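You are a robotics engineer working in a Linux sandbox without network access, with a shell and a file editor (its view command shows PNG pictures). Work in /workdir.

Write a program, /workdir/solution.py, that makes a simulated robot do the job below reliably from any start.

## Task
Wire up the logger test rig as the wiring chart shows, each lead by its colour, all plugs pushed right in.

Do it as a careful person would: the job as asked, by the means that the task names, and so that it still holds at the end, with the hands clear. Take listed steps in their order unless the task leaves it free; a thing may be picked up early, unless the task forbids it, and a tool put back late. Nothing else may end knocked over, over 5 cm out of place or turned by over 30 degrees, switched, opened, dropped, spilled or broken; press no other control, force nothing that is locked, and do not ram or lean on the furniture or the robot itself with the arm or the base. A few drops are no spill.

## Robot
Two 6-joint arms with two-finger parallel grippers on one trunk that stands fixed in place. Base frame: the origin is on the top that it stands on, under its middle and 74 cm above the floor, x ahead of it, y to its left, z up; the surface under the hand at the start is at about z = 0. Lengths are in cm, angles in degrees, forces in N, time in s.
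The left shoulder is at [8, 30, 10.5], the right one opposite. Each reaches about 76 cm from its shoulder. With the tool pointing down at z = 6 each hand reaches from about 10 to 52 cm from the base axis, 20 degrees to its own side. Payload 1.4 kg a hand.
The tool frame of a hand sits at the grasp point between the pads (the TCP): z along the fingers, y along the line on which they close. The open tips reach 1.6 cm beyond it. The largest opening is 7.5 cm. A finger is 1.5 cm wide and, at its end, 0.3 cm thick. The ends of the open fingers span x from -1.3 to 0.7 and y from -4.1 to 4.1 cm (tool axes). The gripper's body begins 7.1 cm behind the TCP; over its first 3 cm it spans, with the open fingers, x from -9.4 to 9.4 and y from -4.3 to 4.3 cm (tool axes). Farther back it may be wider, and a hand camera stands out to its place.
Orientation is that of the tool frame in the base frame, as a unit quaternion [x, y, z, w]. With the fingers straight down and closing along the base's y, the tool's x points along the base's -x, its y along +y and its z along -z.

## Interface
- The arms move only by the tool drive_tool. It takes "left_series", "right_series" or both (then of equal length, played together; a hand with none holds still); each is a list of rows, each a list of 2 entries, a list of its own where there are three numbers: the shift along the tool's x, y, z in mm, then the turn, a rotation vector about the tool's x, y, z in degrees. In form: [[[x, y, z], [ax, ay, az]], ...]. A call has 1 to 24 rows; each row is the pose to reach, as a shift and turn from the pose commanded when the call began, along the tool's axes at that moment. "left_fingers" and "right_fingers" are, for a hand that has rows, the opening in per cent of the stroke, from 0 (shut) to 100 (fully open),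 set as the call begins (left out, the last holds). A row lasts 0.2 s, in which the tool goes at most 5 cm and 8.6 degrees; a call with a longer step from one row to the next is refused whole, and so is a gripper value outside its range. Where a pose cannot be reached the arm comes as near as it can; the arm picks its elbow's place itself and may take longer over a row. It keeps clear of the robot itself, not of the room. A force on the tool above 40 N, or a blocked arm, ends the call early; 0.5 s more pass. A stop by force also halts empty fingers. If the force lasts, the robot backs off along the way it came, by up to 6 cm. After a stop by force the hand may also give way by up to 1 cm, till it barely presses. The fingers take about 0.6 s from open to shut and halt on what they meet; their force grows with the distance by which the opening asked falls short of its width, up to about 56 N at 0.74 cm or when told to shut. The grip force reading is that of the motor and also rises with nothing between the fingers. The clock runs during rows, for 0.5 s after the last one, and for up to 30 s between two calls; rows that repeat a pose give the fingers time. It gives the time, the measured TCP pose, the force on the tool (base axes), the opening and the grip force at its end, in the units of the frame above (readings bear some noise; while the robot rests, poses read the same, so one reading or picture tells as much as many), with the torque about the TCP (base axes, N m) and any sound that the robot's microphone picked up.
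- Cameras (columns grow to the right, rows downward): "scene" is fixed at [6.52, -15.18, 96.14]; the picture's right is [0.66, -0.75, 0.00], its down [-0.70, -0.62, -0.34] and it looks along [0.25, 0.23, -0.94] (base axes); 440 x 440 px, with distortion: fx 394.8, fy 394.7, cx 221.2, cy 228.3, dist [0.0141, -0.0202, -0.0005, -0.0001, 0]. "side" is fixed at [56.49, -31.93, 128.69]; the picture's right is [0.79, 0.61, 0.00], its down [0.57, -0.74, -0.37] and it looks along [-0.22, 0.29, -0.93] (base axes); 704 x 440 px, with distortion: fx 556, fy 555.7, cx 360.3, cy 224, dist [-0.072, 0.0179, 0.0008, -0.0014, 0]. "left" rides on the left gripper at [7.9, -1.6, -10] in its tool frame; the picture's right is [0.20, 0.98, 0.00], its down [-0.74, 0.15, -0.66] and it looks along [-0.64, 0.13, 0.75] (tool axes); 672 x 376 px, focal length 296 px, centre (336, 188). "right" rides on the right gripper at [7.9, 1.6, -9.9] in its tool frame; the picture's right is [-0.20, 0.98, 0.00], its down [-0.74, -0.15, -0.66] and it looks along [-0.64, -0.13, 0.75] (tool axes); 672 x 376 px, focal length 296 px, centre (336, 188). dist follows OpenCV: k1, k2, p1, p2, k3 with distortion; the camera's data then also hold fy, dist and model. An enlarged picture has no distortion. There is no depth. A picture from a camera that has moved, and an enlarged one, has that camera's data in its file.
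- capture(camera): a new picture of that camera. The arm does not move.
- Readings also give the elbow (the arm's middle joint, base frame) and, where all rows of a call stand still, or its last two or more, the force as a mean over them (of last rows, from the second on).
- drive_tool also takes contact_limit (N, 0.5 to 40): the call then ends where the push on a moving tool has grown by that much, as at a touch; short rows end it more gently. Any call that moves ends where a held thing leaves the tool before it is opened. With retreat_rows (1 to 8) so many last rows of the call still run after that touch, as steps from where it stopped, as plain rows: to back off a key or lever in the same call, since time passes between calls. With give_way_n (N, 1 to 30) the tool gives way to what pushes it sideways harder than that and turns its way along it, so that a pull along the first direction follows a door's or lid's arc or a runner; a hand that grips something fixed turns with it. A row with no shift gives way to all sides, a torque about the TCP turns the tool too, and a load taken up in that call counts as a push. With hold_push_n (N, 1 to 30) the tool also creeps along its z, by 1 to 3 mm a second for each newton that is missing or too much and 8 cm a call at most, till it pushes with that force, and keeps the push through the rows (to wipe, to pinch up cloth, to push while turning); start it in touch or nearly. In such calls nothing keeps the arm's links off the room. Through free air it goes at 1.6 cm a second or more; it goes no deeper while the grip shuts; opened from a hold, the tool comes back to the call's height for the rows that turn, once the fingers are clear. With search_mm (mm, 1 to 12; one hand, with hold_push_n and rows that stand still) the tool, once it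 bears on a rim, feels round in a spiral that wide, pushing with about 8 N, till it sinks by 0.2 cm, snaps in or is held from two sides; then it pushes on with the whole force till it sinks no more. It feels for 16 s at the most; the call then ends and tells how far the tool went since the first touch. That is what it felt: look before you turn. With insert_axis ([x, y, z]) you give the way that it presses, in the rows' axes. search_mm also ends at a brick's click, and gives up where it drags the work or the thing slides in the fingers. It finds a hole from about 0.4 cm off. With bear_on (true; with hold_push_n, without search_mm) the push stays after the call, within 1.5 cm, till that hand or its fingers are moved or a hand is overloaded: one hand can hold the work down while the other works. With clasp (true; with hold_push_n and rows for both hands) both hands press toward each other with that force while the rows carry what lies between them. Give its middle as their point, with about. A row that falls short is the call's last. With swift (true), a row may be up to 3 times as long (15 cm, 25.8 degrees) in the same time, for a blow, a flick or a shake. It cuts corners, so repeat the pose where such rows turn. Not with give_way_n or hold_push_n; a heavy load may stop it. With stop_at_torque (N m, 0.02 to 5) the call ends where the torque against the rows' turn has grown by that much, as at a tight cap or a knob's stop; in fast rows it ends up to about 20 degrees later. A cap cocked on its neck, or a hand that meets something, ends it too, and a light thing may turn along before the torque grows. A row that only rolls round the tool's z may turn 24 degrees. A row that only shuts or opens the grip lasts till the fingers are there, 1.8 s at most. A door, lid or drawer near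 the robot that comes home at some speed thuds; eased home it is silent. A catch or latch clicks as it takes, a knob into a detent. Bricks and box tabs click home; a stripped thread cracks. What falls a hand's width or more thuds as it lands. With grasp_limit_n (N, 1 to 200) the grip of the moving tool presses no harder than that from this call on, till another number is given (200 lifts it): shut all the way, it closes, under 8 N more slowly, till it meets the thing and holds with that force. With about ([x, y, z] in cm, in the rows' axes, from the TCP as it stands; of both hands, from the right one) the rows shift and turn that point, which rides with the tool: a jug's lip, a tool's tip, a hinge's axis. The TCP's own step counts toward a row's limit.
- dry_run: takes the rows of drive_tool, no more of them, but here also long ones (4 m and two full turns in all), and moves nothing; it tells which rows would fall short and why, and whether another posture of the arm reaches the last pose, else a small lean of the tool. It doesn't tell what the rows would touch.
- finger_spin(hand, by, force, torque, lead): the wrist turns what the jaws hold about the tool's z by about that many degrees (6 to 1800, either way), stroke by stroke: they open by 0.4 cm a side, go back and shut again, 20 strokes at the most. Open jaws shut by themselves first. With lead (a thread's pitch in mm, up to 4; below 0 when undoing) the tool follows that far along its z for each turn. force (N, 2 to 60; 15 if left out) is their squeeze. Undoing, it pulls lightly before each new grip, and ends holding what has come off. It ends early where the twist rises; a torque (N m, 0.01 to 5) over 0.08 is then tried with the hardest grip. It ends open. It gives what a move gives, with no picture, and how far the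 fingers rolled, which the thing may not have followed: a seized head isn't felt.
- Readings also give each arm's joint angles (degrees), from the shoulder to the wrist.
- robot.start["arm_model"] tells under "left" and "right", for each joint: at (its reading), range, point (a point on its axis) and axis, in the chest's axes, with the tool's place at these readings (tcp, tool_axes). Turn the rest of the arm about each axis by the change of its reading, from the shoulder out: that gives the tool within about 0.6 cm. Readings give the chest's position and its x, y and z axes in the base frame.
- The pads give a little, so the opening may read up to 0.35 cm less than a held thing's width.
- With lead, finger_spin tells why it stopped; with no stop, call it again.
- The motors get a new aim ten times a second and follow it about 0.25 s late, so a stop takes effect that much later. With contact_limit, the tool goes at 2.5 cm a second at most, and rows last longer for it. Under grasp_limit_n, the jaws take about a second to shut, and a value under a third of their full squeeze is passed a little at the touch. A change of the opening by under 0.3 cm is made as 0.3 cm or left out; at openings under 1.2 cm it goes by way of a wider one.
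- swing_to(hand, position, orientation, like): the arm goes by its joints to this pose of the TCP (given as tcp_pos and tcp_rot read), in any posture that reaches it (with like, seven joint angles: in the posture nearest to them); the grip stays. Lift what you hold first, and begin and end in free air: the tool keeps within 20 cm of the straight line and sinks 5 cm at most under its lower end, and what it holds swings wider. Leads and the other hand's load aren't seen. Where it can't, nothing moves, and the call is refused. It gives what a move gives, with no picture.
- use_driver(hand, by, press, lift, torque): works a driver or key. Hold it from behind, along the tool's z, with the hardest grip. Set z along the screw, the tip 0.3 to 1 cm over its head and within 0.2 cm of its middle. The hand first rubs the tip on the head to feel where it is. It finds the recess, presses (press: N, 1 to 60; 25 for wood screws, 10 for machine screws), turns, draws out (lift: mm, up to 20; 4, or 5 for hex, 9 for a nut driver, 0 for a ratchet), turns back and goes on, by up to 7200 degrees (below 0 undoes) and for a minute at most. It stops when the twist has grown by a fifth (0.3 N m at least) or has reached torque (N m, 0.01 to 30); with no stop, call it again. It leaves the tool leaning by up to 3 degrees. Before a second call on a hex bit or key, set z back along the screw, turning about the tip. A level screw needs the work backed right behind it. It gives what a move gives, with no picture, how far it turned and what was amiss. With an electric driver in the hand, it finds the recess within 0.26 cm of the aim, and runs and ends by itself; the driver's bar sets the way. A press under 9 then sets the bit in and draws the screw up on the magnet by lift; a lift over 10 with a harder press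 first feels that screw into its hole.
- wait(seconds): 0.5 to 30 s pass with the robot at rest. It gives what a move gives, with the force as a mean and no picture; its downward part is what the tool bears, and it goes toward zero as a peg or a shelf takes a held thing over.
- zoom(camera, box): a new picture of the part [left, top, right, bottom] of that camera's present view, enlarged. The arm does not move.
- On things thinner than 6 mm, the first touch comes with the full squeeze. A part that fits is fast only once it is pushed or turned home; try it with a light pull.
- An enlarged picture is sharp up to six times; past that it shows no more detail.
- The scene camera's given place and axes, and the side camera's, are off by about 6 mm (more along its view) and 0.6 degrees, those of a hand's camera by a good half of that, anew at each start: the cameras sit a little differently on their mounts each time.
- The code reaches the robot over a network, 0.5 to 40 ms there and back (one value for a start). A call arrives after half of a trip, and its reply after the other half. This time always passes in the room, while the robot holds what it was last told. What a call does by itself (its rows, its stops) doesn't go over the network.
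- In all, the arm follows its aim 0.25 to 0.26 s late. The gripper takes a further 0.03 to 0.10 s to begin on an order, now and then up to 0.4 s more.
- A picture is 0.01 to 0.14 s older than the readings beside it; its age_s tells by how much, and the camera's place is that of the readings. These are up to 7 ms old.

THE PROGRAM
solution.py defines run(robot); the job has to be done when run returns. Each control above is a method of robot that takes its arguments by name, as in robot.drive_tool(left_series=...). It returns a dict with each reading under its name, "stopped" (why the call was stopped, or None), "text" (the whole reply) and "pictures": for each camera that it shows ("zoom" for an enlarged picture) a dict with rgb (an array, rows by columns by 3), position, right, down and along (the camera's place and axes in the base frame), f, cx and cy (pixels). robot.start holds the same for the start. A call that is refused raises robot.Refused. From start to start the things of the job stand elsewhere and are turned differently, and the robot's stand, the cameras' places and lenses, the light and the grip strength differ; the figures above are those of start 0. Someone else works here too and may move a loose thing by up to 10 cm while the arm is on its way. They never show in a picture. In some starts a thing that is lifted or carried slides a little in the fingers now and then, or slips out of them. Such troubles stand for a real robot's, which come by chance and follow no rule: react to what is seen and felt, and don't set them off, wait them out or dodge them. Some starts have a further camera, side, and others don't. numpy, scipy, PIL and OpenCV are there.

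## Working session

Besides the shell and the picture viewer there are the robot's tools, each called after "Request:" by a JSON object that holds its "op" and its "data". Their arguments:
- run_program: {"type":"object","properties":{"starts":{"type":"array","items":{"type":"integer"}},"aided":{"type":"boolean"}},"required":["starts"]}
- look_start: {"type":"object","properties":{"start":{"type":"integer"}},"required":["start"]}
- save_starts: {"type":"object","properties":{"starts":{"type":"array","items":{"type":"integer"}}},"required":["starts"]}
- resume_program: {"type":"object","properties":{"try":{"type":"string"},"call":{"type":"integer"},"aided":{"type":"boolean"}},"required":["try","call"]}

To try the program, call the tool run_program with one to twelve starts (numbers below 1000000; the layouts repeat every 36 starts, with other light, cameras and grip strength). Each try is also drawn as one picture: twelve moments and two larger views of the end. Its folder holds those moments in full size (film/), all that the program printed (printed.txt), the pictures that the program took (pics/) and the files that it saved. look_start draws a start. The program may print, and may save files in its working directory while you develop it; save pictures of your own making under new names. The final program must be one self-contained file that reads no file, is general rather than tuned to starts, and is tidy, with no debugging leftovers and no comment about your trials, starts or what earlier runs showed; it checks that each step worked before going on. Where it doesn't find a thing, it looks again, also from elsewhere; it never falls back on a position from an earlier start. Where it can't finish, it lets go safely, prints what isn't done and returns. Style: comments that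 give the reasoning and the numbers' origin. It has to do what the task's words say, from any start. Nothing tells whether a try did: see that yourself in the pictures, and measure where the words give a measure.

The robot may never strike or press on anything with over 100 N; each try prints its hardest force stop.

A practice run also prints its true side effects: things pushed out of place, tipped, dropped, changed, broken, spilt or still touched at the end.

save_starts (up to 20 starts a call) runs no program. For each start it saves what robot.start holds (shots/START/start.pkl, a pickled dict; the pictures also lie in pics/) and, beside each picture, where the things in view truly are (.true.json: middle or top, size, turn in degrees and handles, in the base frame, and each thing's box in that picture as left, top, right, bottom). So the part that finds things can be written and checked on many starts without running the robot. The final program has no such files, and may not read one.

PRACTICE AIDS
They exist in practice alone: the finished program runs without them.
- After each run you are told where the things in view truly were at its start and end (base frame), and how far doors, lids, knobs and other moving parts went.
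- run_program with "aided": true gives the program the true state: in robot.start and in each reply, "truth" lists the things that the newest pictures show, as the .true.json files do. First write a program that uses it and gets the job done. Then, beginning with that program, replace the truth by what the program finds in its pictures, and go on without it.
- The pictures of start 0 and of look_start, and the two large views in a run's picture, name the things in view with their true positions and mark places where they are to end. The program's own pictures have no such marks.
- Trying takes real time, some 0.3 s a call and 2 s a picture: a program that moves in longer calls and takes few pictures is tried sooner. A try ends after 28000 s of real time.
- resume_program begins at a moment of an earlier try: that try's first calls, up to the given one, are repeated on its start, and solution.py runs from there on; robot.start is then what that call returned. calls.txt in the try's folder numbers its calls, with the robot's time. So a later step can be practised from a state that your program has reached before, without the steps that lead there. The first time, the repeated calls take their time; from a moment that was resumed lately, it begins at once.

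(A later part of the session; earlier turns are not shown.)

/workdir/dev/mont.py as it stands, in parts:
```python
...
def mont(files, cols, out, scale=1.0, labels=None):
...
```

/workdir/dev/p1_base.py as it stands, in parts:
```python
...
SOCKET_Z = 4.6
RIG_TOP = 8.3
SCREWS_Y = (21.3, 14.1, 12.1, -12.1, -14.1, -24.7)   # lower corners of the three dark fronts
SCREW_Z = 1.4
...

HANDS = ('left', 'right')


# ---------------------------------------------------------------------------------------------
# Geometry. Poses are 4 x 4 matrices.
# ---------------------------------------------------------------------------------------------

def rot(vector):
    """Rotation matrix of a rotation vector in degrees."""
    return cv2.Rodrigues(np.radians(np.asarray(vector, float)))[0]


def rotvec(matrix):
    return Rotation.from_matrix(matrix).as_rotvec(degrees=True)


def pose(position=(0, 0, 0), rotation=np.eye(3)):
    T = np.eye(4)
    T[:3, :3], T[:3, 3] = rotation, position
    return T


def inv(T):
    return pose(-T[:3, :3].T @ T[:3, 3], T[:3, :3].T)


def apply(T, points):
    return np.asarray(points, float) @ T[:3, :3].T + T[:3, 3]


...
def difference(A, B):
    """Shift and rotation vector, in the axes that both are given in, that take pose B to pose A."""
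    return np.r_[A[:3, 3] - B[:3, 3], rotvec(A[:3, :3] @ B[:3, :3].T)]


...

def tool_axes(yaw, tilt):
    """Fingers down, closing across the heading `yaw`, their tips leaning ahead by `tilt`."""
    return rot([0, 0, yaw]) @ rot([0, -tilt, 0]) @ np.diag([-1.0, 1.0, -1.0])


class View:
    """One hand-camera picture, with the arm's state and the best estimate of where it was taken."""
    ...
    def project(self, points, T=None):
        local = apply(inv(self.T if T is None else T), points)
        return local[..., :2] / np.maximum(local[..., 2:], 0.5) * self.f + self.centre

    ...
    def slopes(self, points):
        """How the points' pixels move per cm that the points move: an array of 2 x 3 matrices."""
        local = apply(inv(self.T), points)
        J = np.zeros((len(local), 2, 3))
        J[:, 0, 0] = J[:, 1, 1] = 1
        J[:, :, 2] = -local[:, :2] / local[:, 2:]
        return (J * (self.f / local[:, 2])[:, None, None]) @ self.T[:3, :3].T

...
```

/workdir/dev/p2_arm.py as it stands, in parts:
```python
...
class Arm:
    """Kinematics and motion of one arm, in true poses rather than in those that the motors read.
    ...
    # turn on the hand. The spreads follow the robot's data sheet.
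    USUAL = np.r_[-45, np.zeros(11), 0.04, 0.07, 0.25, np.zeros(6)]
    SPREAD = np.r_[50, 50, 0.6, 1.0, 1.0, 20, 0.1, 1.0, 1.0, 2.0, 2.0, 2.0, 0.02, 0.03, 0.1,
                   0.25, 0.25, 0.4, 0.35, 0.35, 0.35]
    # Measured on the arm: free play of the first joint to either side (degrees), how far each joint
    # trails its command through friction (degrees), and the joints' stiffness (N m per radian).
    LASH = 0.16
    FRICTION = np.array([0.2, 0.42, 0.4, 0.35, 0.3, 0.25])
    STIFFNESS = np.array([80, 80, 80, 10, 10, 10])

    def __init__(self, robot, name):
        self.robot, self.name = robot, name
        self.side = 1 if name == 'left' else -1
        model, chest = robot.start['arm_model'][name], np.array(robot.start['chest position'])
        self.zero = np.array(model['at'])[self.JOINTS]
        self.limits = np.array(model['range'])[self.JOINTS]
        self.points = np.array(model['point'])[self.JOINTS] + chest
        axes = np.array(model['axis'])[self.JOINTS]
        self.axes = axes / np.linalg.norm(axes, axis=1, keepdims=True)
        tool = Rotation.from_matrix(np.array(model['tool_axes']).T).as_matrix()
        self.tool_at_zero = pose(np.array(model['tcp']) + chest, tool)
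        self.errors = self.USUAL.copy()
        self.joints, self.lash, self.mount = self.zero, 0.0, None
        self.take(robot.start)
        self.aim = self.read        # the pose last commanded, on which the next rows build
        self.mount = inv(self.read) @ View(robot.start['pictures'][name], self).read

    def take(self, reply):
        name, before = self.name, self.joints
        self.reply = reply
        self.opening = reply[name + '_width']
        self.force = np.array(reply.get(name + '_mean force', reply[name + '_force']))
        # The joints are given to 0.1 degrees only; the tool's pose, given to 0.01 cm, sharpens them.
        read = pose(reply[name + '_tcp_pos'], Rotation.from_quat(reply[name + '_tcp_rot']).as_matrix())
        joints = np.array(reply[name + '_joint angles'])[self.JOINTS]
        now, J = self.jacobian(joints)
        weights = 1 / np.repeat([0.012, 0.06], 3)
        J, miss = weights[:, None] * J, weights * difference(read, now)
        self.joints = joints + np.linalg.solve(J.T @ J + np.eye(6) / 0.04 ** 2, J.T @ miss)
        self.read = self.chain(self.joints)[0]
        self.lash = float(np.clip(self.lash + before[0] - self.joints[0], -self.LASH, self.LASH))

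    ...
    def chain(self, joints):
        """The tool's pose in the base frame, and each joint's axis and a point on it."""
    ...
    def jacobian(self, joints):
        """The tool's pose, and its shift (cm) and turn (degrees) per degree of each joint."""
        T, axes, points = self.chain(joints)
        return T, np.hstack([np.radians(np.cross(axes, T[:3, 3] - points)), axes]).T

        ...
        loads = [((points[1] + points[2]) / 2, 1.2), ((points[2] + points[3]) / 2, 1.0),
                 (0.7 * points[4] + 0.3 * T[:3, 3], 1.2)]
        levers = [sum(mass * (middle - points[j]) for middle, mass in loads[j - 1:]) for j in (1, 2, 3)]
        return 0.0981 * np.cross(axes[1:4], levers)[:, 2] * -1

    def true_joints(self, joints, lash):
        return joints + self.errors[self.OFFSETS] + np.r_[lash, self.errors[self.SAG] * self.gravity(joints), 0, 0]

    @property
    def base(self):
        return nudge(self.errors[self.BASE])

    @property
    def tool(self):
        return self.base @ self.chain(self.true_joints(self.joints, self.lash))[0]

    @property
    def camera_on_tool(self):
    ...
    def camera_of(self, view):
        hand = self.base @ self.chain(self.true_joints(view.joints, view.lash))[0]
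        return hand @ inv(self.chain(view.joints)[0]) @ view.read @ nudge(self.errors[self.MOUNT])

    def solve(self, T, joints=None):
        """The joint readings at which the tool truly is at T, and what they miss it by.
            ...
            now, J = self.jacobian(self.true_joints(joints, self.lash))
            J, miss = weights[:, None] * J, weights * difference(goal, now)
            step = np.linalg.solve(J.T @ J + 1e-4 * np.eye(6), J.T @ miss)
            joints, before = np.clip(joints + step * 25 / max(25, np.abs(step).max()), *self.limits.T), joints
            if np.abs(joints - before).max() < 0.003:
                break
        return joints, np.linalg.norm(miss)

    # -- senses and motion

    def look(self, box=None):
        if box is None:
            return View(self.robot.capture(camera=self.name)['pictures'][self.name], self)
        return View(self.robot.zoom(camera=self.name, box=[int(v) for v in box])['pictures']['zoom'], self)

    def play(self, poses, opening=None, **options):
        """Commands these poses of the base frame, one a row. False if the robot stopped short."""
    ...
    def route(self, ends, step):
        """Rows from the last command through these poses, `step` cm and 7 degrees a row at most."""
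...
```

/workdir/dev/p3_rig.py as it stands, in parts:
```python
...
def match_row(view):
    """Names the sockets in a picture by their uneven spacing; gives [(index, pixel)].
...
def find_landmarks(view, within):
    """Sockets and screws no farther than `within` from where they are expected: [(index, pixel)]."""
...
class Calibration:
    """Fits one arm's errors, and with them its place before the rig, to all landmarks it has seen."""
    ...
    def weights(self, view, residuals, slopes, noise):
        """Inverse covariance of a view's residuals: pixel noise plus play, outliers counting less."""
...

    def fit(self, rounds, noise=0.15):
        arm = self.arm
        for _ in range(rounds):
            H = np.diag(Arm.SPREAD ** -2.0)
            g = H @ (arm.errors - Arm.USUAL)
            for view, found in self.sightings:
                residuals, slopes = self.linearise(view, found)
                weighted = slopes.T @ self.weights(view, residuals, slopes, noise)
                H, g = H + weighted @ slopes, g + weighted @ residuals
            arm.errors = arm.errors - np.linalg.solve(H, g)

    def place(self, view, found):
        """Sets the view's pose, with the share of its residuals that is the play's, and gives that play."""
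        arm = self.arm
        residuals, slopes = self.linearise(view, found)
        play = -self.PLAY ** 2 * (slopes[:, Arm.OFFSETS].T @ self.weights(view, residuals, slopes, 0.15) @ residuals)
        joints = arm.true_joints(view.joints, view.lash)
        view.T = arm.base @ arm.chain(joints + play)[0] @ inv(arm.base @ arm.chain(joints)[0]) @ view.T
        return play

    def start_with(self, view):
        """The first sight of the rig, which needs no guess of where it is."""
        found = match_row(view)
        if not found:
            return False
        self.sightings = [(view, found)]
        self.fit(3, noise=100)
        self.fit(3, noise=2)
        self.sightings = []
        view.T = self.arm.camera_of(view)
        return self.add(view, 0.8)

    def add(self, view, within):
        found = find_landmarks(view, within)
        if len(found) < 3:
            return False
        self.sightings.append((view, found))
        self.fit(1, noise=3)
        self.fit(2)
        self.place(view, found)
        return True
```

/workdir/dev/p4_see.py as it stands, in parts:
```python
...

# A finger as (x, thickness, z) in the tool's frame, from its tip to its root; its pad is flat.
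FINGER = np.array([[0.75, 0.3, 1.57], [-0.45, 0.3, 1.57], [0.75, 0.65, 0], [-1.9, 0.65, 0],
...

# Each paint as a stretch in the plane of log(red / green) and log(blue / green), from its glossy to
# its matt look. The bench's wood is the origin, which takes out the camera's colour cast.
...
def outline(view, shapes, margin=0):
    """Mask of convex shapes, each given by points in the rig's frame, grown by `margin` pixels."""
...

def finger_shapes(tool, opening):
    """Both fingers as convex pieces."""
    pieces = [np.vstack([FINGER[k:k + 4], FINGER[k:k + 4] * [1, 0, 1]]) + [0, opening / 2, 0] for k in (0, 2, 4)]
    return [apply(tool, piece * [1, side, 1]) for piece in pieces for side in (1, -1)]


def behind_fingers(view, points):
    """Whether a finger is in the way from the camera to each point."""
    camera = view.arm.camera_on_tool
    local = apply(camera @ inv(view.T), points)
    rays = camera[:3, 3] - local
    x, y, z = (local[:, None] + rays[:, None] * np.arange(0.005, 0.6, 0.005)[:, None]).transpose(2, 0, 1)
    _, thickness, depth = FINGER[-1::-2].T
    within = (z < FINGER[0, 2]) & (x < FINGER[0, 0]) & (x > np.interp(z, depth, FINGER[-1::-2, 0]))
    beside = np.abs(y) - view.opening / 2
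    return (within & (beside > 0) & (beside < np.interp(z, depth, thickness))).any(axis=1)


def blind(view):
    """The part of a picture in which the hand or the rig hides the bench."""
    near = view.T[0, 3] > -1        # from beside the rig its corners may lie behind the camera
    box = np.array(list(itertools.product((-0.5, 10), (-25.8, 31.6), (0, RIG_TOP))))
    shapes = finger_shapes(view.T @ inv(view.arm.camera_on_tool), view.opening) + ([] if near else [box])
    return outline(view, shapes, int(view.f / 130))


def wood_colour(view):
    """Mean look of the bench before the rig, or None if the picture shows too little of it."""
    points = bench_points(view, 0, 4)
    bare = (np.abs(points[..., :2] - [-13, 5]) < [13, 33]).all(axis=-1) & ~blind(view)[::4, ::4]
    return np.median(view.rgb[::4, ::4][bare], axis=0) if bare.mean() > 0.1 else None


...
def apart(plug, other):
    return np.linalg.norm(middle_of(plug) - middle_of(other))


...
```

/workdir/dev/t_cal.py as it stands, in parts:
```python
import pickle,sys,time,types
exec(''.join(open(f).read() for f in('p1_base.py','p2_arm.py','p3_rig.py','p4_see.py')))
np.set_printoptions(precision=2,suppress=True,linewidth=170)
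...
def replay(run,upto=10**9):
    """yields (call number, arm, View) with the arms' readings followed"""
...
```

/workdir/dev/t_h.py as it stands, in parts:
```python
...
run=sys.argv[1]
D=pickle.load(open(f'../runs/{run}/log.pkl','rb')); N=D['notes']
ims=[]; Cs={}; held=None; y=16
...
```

Request:
{"op": "run_program", "data": {"starts": [0], "aided": true}}

```text
start 0: the program ran to its end; ended at 35 s after 36 calls; force stops 0; side effects: none; picture: runs/014_start0/film.png
truly, at the start (base frame, cm): red patch lead middle [26.1, 23.4, 0.3]; red patch plug middle [36.5, 24.6, 0.6], turned -95.0 degrees; red patch plug middle [36.2, 20.6, 0.6], turned -95.0 degrees; black patch lead middle [29.1, 7.3, 0.3]; black patch plug middle [39.5, 8.0, 0.6], turned -98.0 degrees; black patch plug middle [39.3, 4.0, 0.6], turned -99.0 degrees; blue patch lead middle [29.3, 32.4, 0.3]; blue patch plug middle [39.7, 34.4, 0.6], turned -90.0 degrees; blue patch plug middle [39.7, 30.4, 0.6], turned -90.0 degrees; yellow patch lead middle [26.5, 15.0, 0.3]; yellow patch plug middle [37.2, 16.4, 0.6], turned -87.0 degrees; yellow patch plug middle [36.3, 12.9, 0.6], turned -92.0 degrees; green patch lead middle [26.7, -19.4, 0.3]; green patch plug middle [37.2, -20.2, 0.6], turned -105.0 degrees; green patch plug middle [36.1, -24.1, 0.6], turned -105.0 degrees; orange patch lead middle [25.7, -3.8, 0.3]
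truly, at the end (base frame, cm): red patch lead middle [26.1, 23.4, 0.3]; red patch plug middle [36.5, 24.6, 0.6], turned -95.0 degrees; red patch plug middle [36.2, 20.6, 0.6], turned -95.0 degrees; black patch lead middle [29.1, 7.3, 0.3]; black patch plug middle [39.5, 8.0, 0.6], turned -98.0 degrees; black patch plug middle [39.3, 4.0, 0.6], turned -99.0 degrees; blue patch lead middle [29.3, 32.4, 0.3]; blue patch plug middle [39.7, 34.4, 0.6], turned -90.0 degrees; blue patch plug middle [39.7, 30.4, 0.6], turned -90.0 degrees; yellow patch lead middle [26.5, 15.0, 0.3]; yellow patch plug middle [37.2, 16.4, 0.6], turned -87.0 degrees; yellow patch plug middle [36.3, 12.9, 0.6], turned -92.0 degrees; green patch lead middle [26.7, -19.4, 0.3]; green patch plug middle [37.2, -20.2, 0.6], turned -105.0 degrees; orange patch lead middle [25.7, -3.8, 0.3]; orange patch plug middle [35.9, -1.2, 0.6], turned -89.0 degrees
```

```bash
cd /workdir/dev; cat > t_g.py <<'E'
from t_col import *
run='014_start0'
D=pickle.load(open(f'../runs/{run}/log.pkl','rb')); N=D['notes']; Z=[v for i,a,v in replay(run) if v.f>300]; ims=[]
for (T,tool,w),v in zip(N,Z):
    v.T=T; im=v.rgb[...,::-1].copy(); im=np.clip(im*1.6,0,255).astype(np.uint8)
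    for P in finger_shapes(tool,w)+[apply(tool,list(itertools.product((-9.4,9.4),(-4.3,4.3),(-7.1,))))]: cv2.polylines(im,[(cv2.convexHull(v.project(P).astype(np.float32))*16).astype(np.int32)],True,(255,0,255),1,cv2.LINE_AA,4)
    ims.append(im)
mont(ims,2,'v/a.png',1.1)
E
python3 t_g.py
```

```text
(no output)
```

View /workdir/dev/v/a.png

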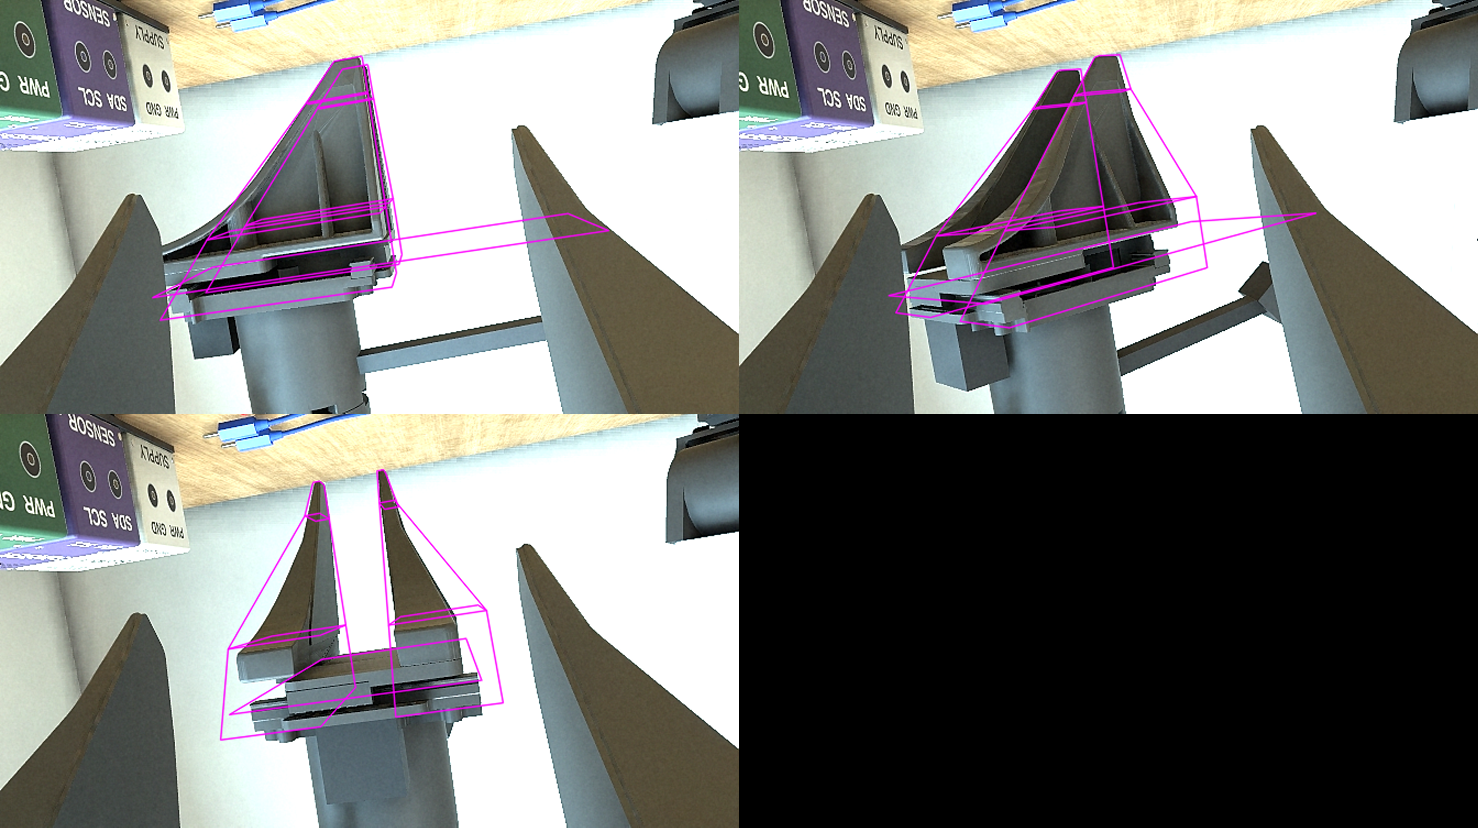

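```bash
cd /workdir/dev; mkdir -p old/c3; cp p*.py old/c3/; python3 - <<'E'
s=open('p1_base.py').read()
s=s.replace("RIG_TOP = 8.3\n","RIG_BOX = np.array([[-0.05, -25.3, 0], [10, 31.1, 8.3]])      # the four units; their base plate is 0.5 wider\n")
s=s.replace('''HANDS = ('left', 'right')
''','''HANDS = ('left', 'right')


class Trouble(Exception):
    """A step did not work out. The job then tidies up, looks again and tries anew."""
''')
open('p1_base.py','w').write(s)

s=open('p2_arm.py').read()
s=s.replace('''        self.joints, self.lash, self.mount = self.zero, 0.0, None
        self.take(robot.start)
        self.aim = self.read        # the pose last commanded, on which the next rows build
        self.mount = inv(self.read) @ View(robot.start['pictures'][name], self).read
''','''        self.trim = self.TRIM.copy()
        self.calibration, self.wood = Calibration(self), None
        self.joints, self.lash = self.zero, 0.0
        self.take(robot.start)
        self.aim = self.read        # the pose last commanded, on which the next rows build
        self.lens = View(robot.start['pictures'][name], self)
        self.mount = inv(self.read) @ self.lens.read
''')
s=s.replace('''    STIFFNESS = np.array([80, 80, 80, 10, 10, 10])
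''','''    STIFFNESS = np.array([80, 80, 80, 10, 10, 10])
    TRIM = np.array([0, -0.1, -0.15, 0, 0, 0])      # first guess of what offsets the droop (degrees)
''')
s=s.replace('''        self.force = np.array(reply.get(name + '_mean force', reply[name + '_force']))
''','')
a=s.index("    # -- senses and motion")
s=s[:a]+'''    def reaches(self, T):
        """Whether the arm gets to a pose with 2 degrees to spare at every joint."""
        joints, miss = self.solve(T, self.zero)
        return miss < 0.05 and min((joints - self.limits[:, 0]).min(), (self.limits[:, 1] - joints).min()) > 2

    def leaning(self, position, yaw=0, tilt=4):
        """The most upright pose at this place, from `tilt` on, that the arm reaches; else None."""
        poses = (pose(position, tool_axes(yaw, t)) for t in range(tilt, 50, 4))
        return next(filter(self.reaches, poses), None)

    def yielding(self, joints, push, point):
        """How far the joints give when the hand pushes with `push` N along x at a point."""
        T, J = self.jacobian(joints)
        force = self.base[0, :3] * push
        moment = np.cross(apply(inv(self.base), point) - T[:3, 3], force)
        return np.degrees((np.degrees(J[:3].T @ force) + J[3:].T @ moment) / 100 / self.STIFFNESS)

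    # -- senses and motion

    def look(self, within=1.0):
        """A whole picture. The landmarks in it refine the arm's errors and tell the first joint's play."""
        view = View(self.robot.capture(camera=self.name)['pictures'][self.name], self)
        if self.calibration.add(view, within):
            self.lash = float(np.clip(self.lash + view.play[0], -2 * self.LASH, 2 * self.LASH))
        return view

    def zoom(self, point, width):
        """An enlarged picture that is `width` cm wide at the point."""
        camera = self.tool @ self.camera_on_tool
        size = np.array(self.lens.rgb.shape[1::-1])
        half = size / 2 * np.clip(width * self.lens.f / np.linalg.norm(point - camera[:3, 3]) / size[0], 1 / 6, 1)
        middle = np.clip(self.lens.project(point, camera), half, size - half)
        box = [int(v) for v in np.r_[middle - half, middle + half]]
        return View(self.robot.zoom(camera=self.name, box=box)['pictures']['zoom'], self)

    def play(self, poses, opening=None):
        """Commands these poses of the base frame, one a row, and notes what was heard meanwhile."""
        options = {} if opening is None else {self.name + '_fingers': float(opening / 7.5 * 100)}
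        poses, self.heard = route(self.aim, poses, 4.8, 8.3), ''      # a row's limits: 5 cm, 8.6 degrees
        for first in range(0, len(poses), 24):      # 24 rows fit in a call
            part = poses[first:first + 24]
            local = [inv(self.aim) @ T for T in part]
            rows = [[(10 * T[:3, 3]).tolist(), rotvec(T[:3, :3]).tolist()] for T in local]
            self.take(self.robot.drive_tool(**{self.name + '_series': rows}, **options))
            self.heard += str(self.reply.get('heard', ''))
            if self.reply['stopped'] or 'out of reach' in self.reply['text']:
                self.aim = self.read
                raise Trouble(self.reply['stopped'] or 'a pose was out of reach')
            self.aim = part[-1]

    def follow(self, poses, pushes=None, point=None, opening=None):
        """Takes the tool through true poses, one a row, pushing along x at `point` with `pushes` N.

        Each joint is commanded ahead by its friction, and by what the push will bend it back.
        """
        joints, lash, lead, commands = self.joints, self.lash, np.zeros(6), []
        for k, T in enumerate(poses):
            before, joints = joints, self.solve(T, joints)[0]
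            way = np.tanh((joints - before) / 0.04)
            lead = lead * (1 - np.abs(way)) + way * self.FRICTION
            lash = lash * (1 - abs(way[0])) - way[0] * self.LASH
            goal = joints + [self.lash - lash, 0, 0, 0, 0, 0]
            bend = 0 if pushes is None else self.yielding(goal, pushes[k], point)
            commands.append(self.chain(goal + self.trim + lead + bend)[0])
        self.play(commands, opening)
        return goal - self.joints

    def move(self, *targets, step=3.0, opening=None):
        """Goes through true poses in straight lines, `step` cm a row, and learns from the miss."""
        miss = self.follow(route(self.tool, targets, step, 6) + [targets[-1]], opening=opening)
        self.trim = np.clip(self.trim + 0.2 * np.clip(miss, -0.4, 0.4), -0.6, 0.6)

    def settle(self, T, within=0.12):
        """Gets to within about a millimetre of a pose: each try scatters by that much."""
        for _ in range(4):
            if np.linalg.norm(difference(self.tool, T)[:3]) < within:
                break
            self.move(T, step=0.5)

    def fingers(self, opening):
        self.play([self.aim] * 3, opening)

    def swing(self, T):
        """Goes to a true pose by the joints. Unlike rows, this sets the command to a known pose."""
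        self.aim = self.chain(self.solve(T, self.zero)[0])[0]
        self.take(self.robot.swing_to(hand=self.name, position=self.aim[:3, 3].tolist(),
                                      orientation=Rotation.from_matrix(self.aim[:3, :3]).as_quat().tolist()))
'''
s=s.replace('''    @property
    def tool(self):''','''    @property
    def tool(self):''')
open('p2_arm.py','w').write(s)

s=open('p1_base.py').read()
s=s.replace('''def tool_axes(yaw, tilt):''','''def route(start, ends, step, turn):
    """Poses along straight lines through `ends`, at most `step` cm and `turn` degrees apart."""
    path = [start]
    for end in ends:
        start, way = path[-1], difference(end, path[-1])
        count = int(max(np.linalg.norm(way[:3]) / step, np.linalg.norm(way[3:]) / turn)) + 1
        path += [pose(start[:3, 3] + way[:3] * k / count, rot(way[3:] * k / count) @ start[:3, :3])
                 for k in range(1, count + 1)]
    return path[1:]


def tool_axes(yaw, tilt):''')
open('p1_base.py','w').write(s)

s=open('p3_rig.py').read()
s=s.replace('''        """Sets the view's pose, with the share of its residuals that is the play's, and gives that play."""''','''        """Sets the view's pose, with the share of its residuals that is the play's."""''')
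s=s.replace('''        play = -self.PLAY ** 2 * (slopes[:, Arm.OFFSETS].T @ self.weights(view, residuals, slopes, 0.15) @ residuals)
''','''        weights = self.weights(view, residuals, slopes, 0.15)
        view.play = -self.PLAY ** 2 * (slopes[:, Arm.OFFSETS].T @ weights @ residuals)
''').replace('''arm.chain(joints + play)[0] @ inv(arm.base @ arm.chain(joints)[0]) @ view.T
        return play
''','''arm.chain(joints + view.play)[0] @ inv(arm.base @ arm.chain(joints)[0]) @ view.T
''')
a=s.index("    def start_with")
s=s[:a]+'''    def add(self, view, within):
        """Takes in a view's landmarks, if it shows any. The first view needs no guess of the rig's place."""
        if not self.sightings:
            row = match_row(view)
            if not row:
                return False
            self.fit([(view, row)], (100, 100, 100, 2, 2, 2))
            view.T, within = self.arm.camera_of(view), 0.8
        found = find_landmarks(view, within)
        if len(found) < 3:
            return False
        self.sightings.append((view, found))
        self.fit(self.sightings, (3, 0.15, 0.15) if len(self.sightings) < 8 else (0.15,))
        self.place(view, found)
        return True
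'''
s=s.replace('''    def fit(self, rounds, noise=0.15):
        arm = self.arm
        for _ in range(rounds):''','''    def fit(self, sightings, noises):
        """One Gauss-Newton step for each pixel noise given: a large one first keeps the steps tame."""
        arm = self.arm
        for noise in noises:''').replace("for view, found in self.sightings:","for view, found in sightings:")
open('p3_rig.py','w').write(s)

s=open('p4_see.py').read()
a=s.index("# A finger as"); b=s.index("# Each paint")
s=s[:a]+'''# A finger in the tool's frame, from its tip to its root, as (z, x of its front edge, thickness).
# Its pad is flat and its rear edge straight. Measured in pictures from the other hand's camera.
FINGER = np.array([[1.57, -0.45, 0.3], [0, -1.9, 0.65], [-2, -3.7, 1.1], [-4, -5.9, 1.9],
                   [-5.3, -9.4, 2.5], [-8, -9.4, 2.8]])
FINGER_REAR = 0.75

'''+s[b:]
a=s.index("def finger_shapes"); b=s.index("def wood_colour")
s=s[:a]+'''def finger_shapes(tool, opening):
    """Both fingers as convex pieces."""
    cuts = [[[x, y + opening / 2, z] for x in (front, FINGER_REAR) for y in (0, thickness)]
            for z, front, thickness in FINGER]
    return [apply(tool, np.array(a + b) * [1, side, 1]) for a, b in zip(cuts, cuts[1:]) for side in (1, -1)]


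def behind_fingers(view, points):
    """Whether a finger is in the way from the camera to each point."""
    camera = view.arm.camera_on_tool
    local = apply(camera @ inv(view.T), points)
    rays = camera[:3, 3] - local
    x, y, z = (local[:, None] + rays[:, None] * np.arange(0.005, 0.6, 0.005)[:, None]).transpose(2, 0, 1)
    depth, front, thickness = FINGER[::-1].T
    within = (z < depth[-1]) & (x < FINGER_REAR) & (x > np.interp(z, depth, front))
    beside = np.abs(y) - view.opening / 2
    return (within & (beside > 0) & (beside < np.interp(z, depth, thickness))).any(axis=1)


def blind(view):
    """The part of a picture in which the hand or the rig hides the bench."""
    shapes = finger_shapes(view.T @ inv(view.arm.camera_on_tool), view.opening)
    # The rig goes in as short lengths, since parts of it may lie behind the camera.
    (front, right, _), (back, left, top) = RIG_BOX + [[-0.5, -0.5, 0], [0, 0.5, 0]]
    cuts = np.linspace(right, left, 15)
    lengths = [np.array(list(itertools.product((front, back), ends, (0, top)))) for ends in zip(cuts, cuts[1:])]
    shapes += [corners for corners in lengths if apply(inv(view.T), corners)[:, 2].min() > 0.5]
    return outline(view, shapes, int(view.f / 130))


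'''+s[b:]
open('p4_see.py','w').write(s)
E
grep -n "def camera_of" -A4 p2_arm.py; grep -n RIG_TOP *.py
```

```text
104:    def camera_of(self, view):
105-        hand = self.base @ self.chain(self.true_joints(view.joints, view.lash))[0]
106-        return hand @ inv(self.chain(view.joints)[0]) @ view.read @ nudge(self.errors[self.MOUNT])
107-
108-    def solve(self, T, joints=None):
```

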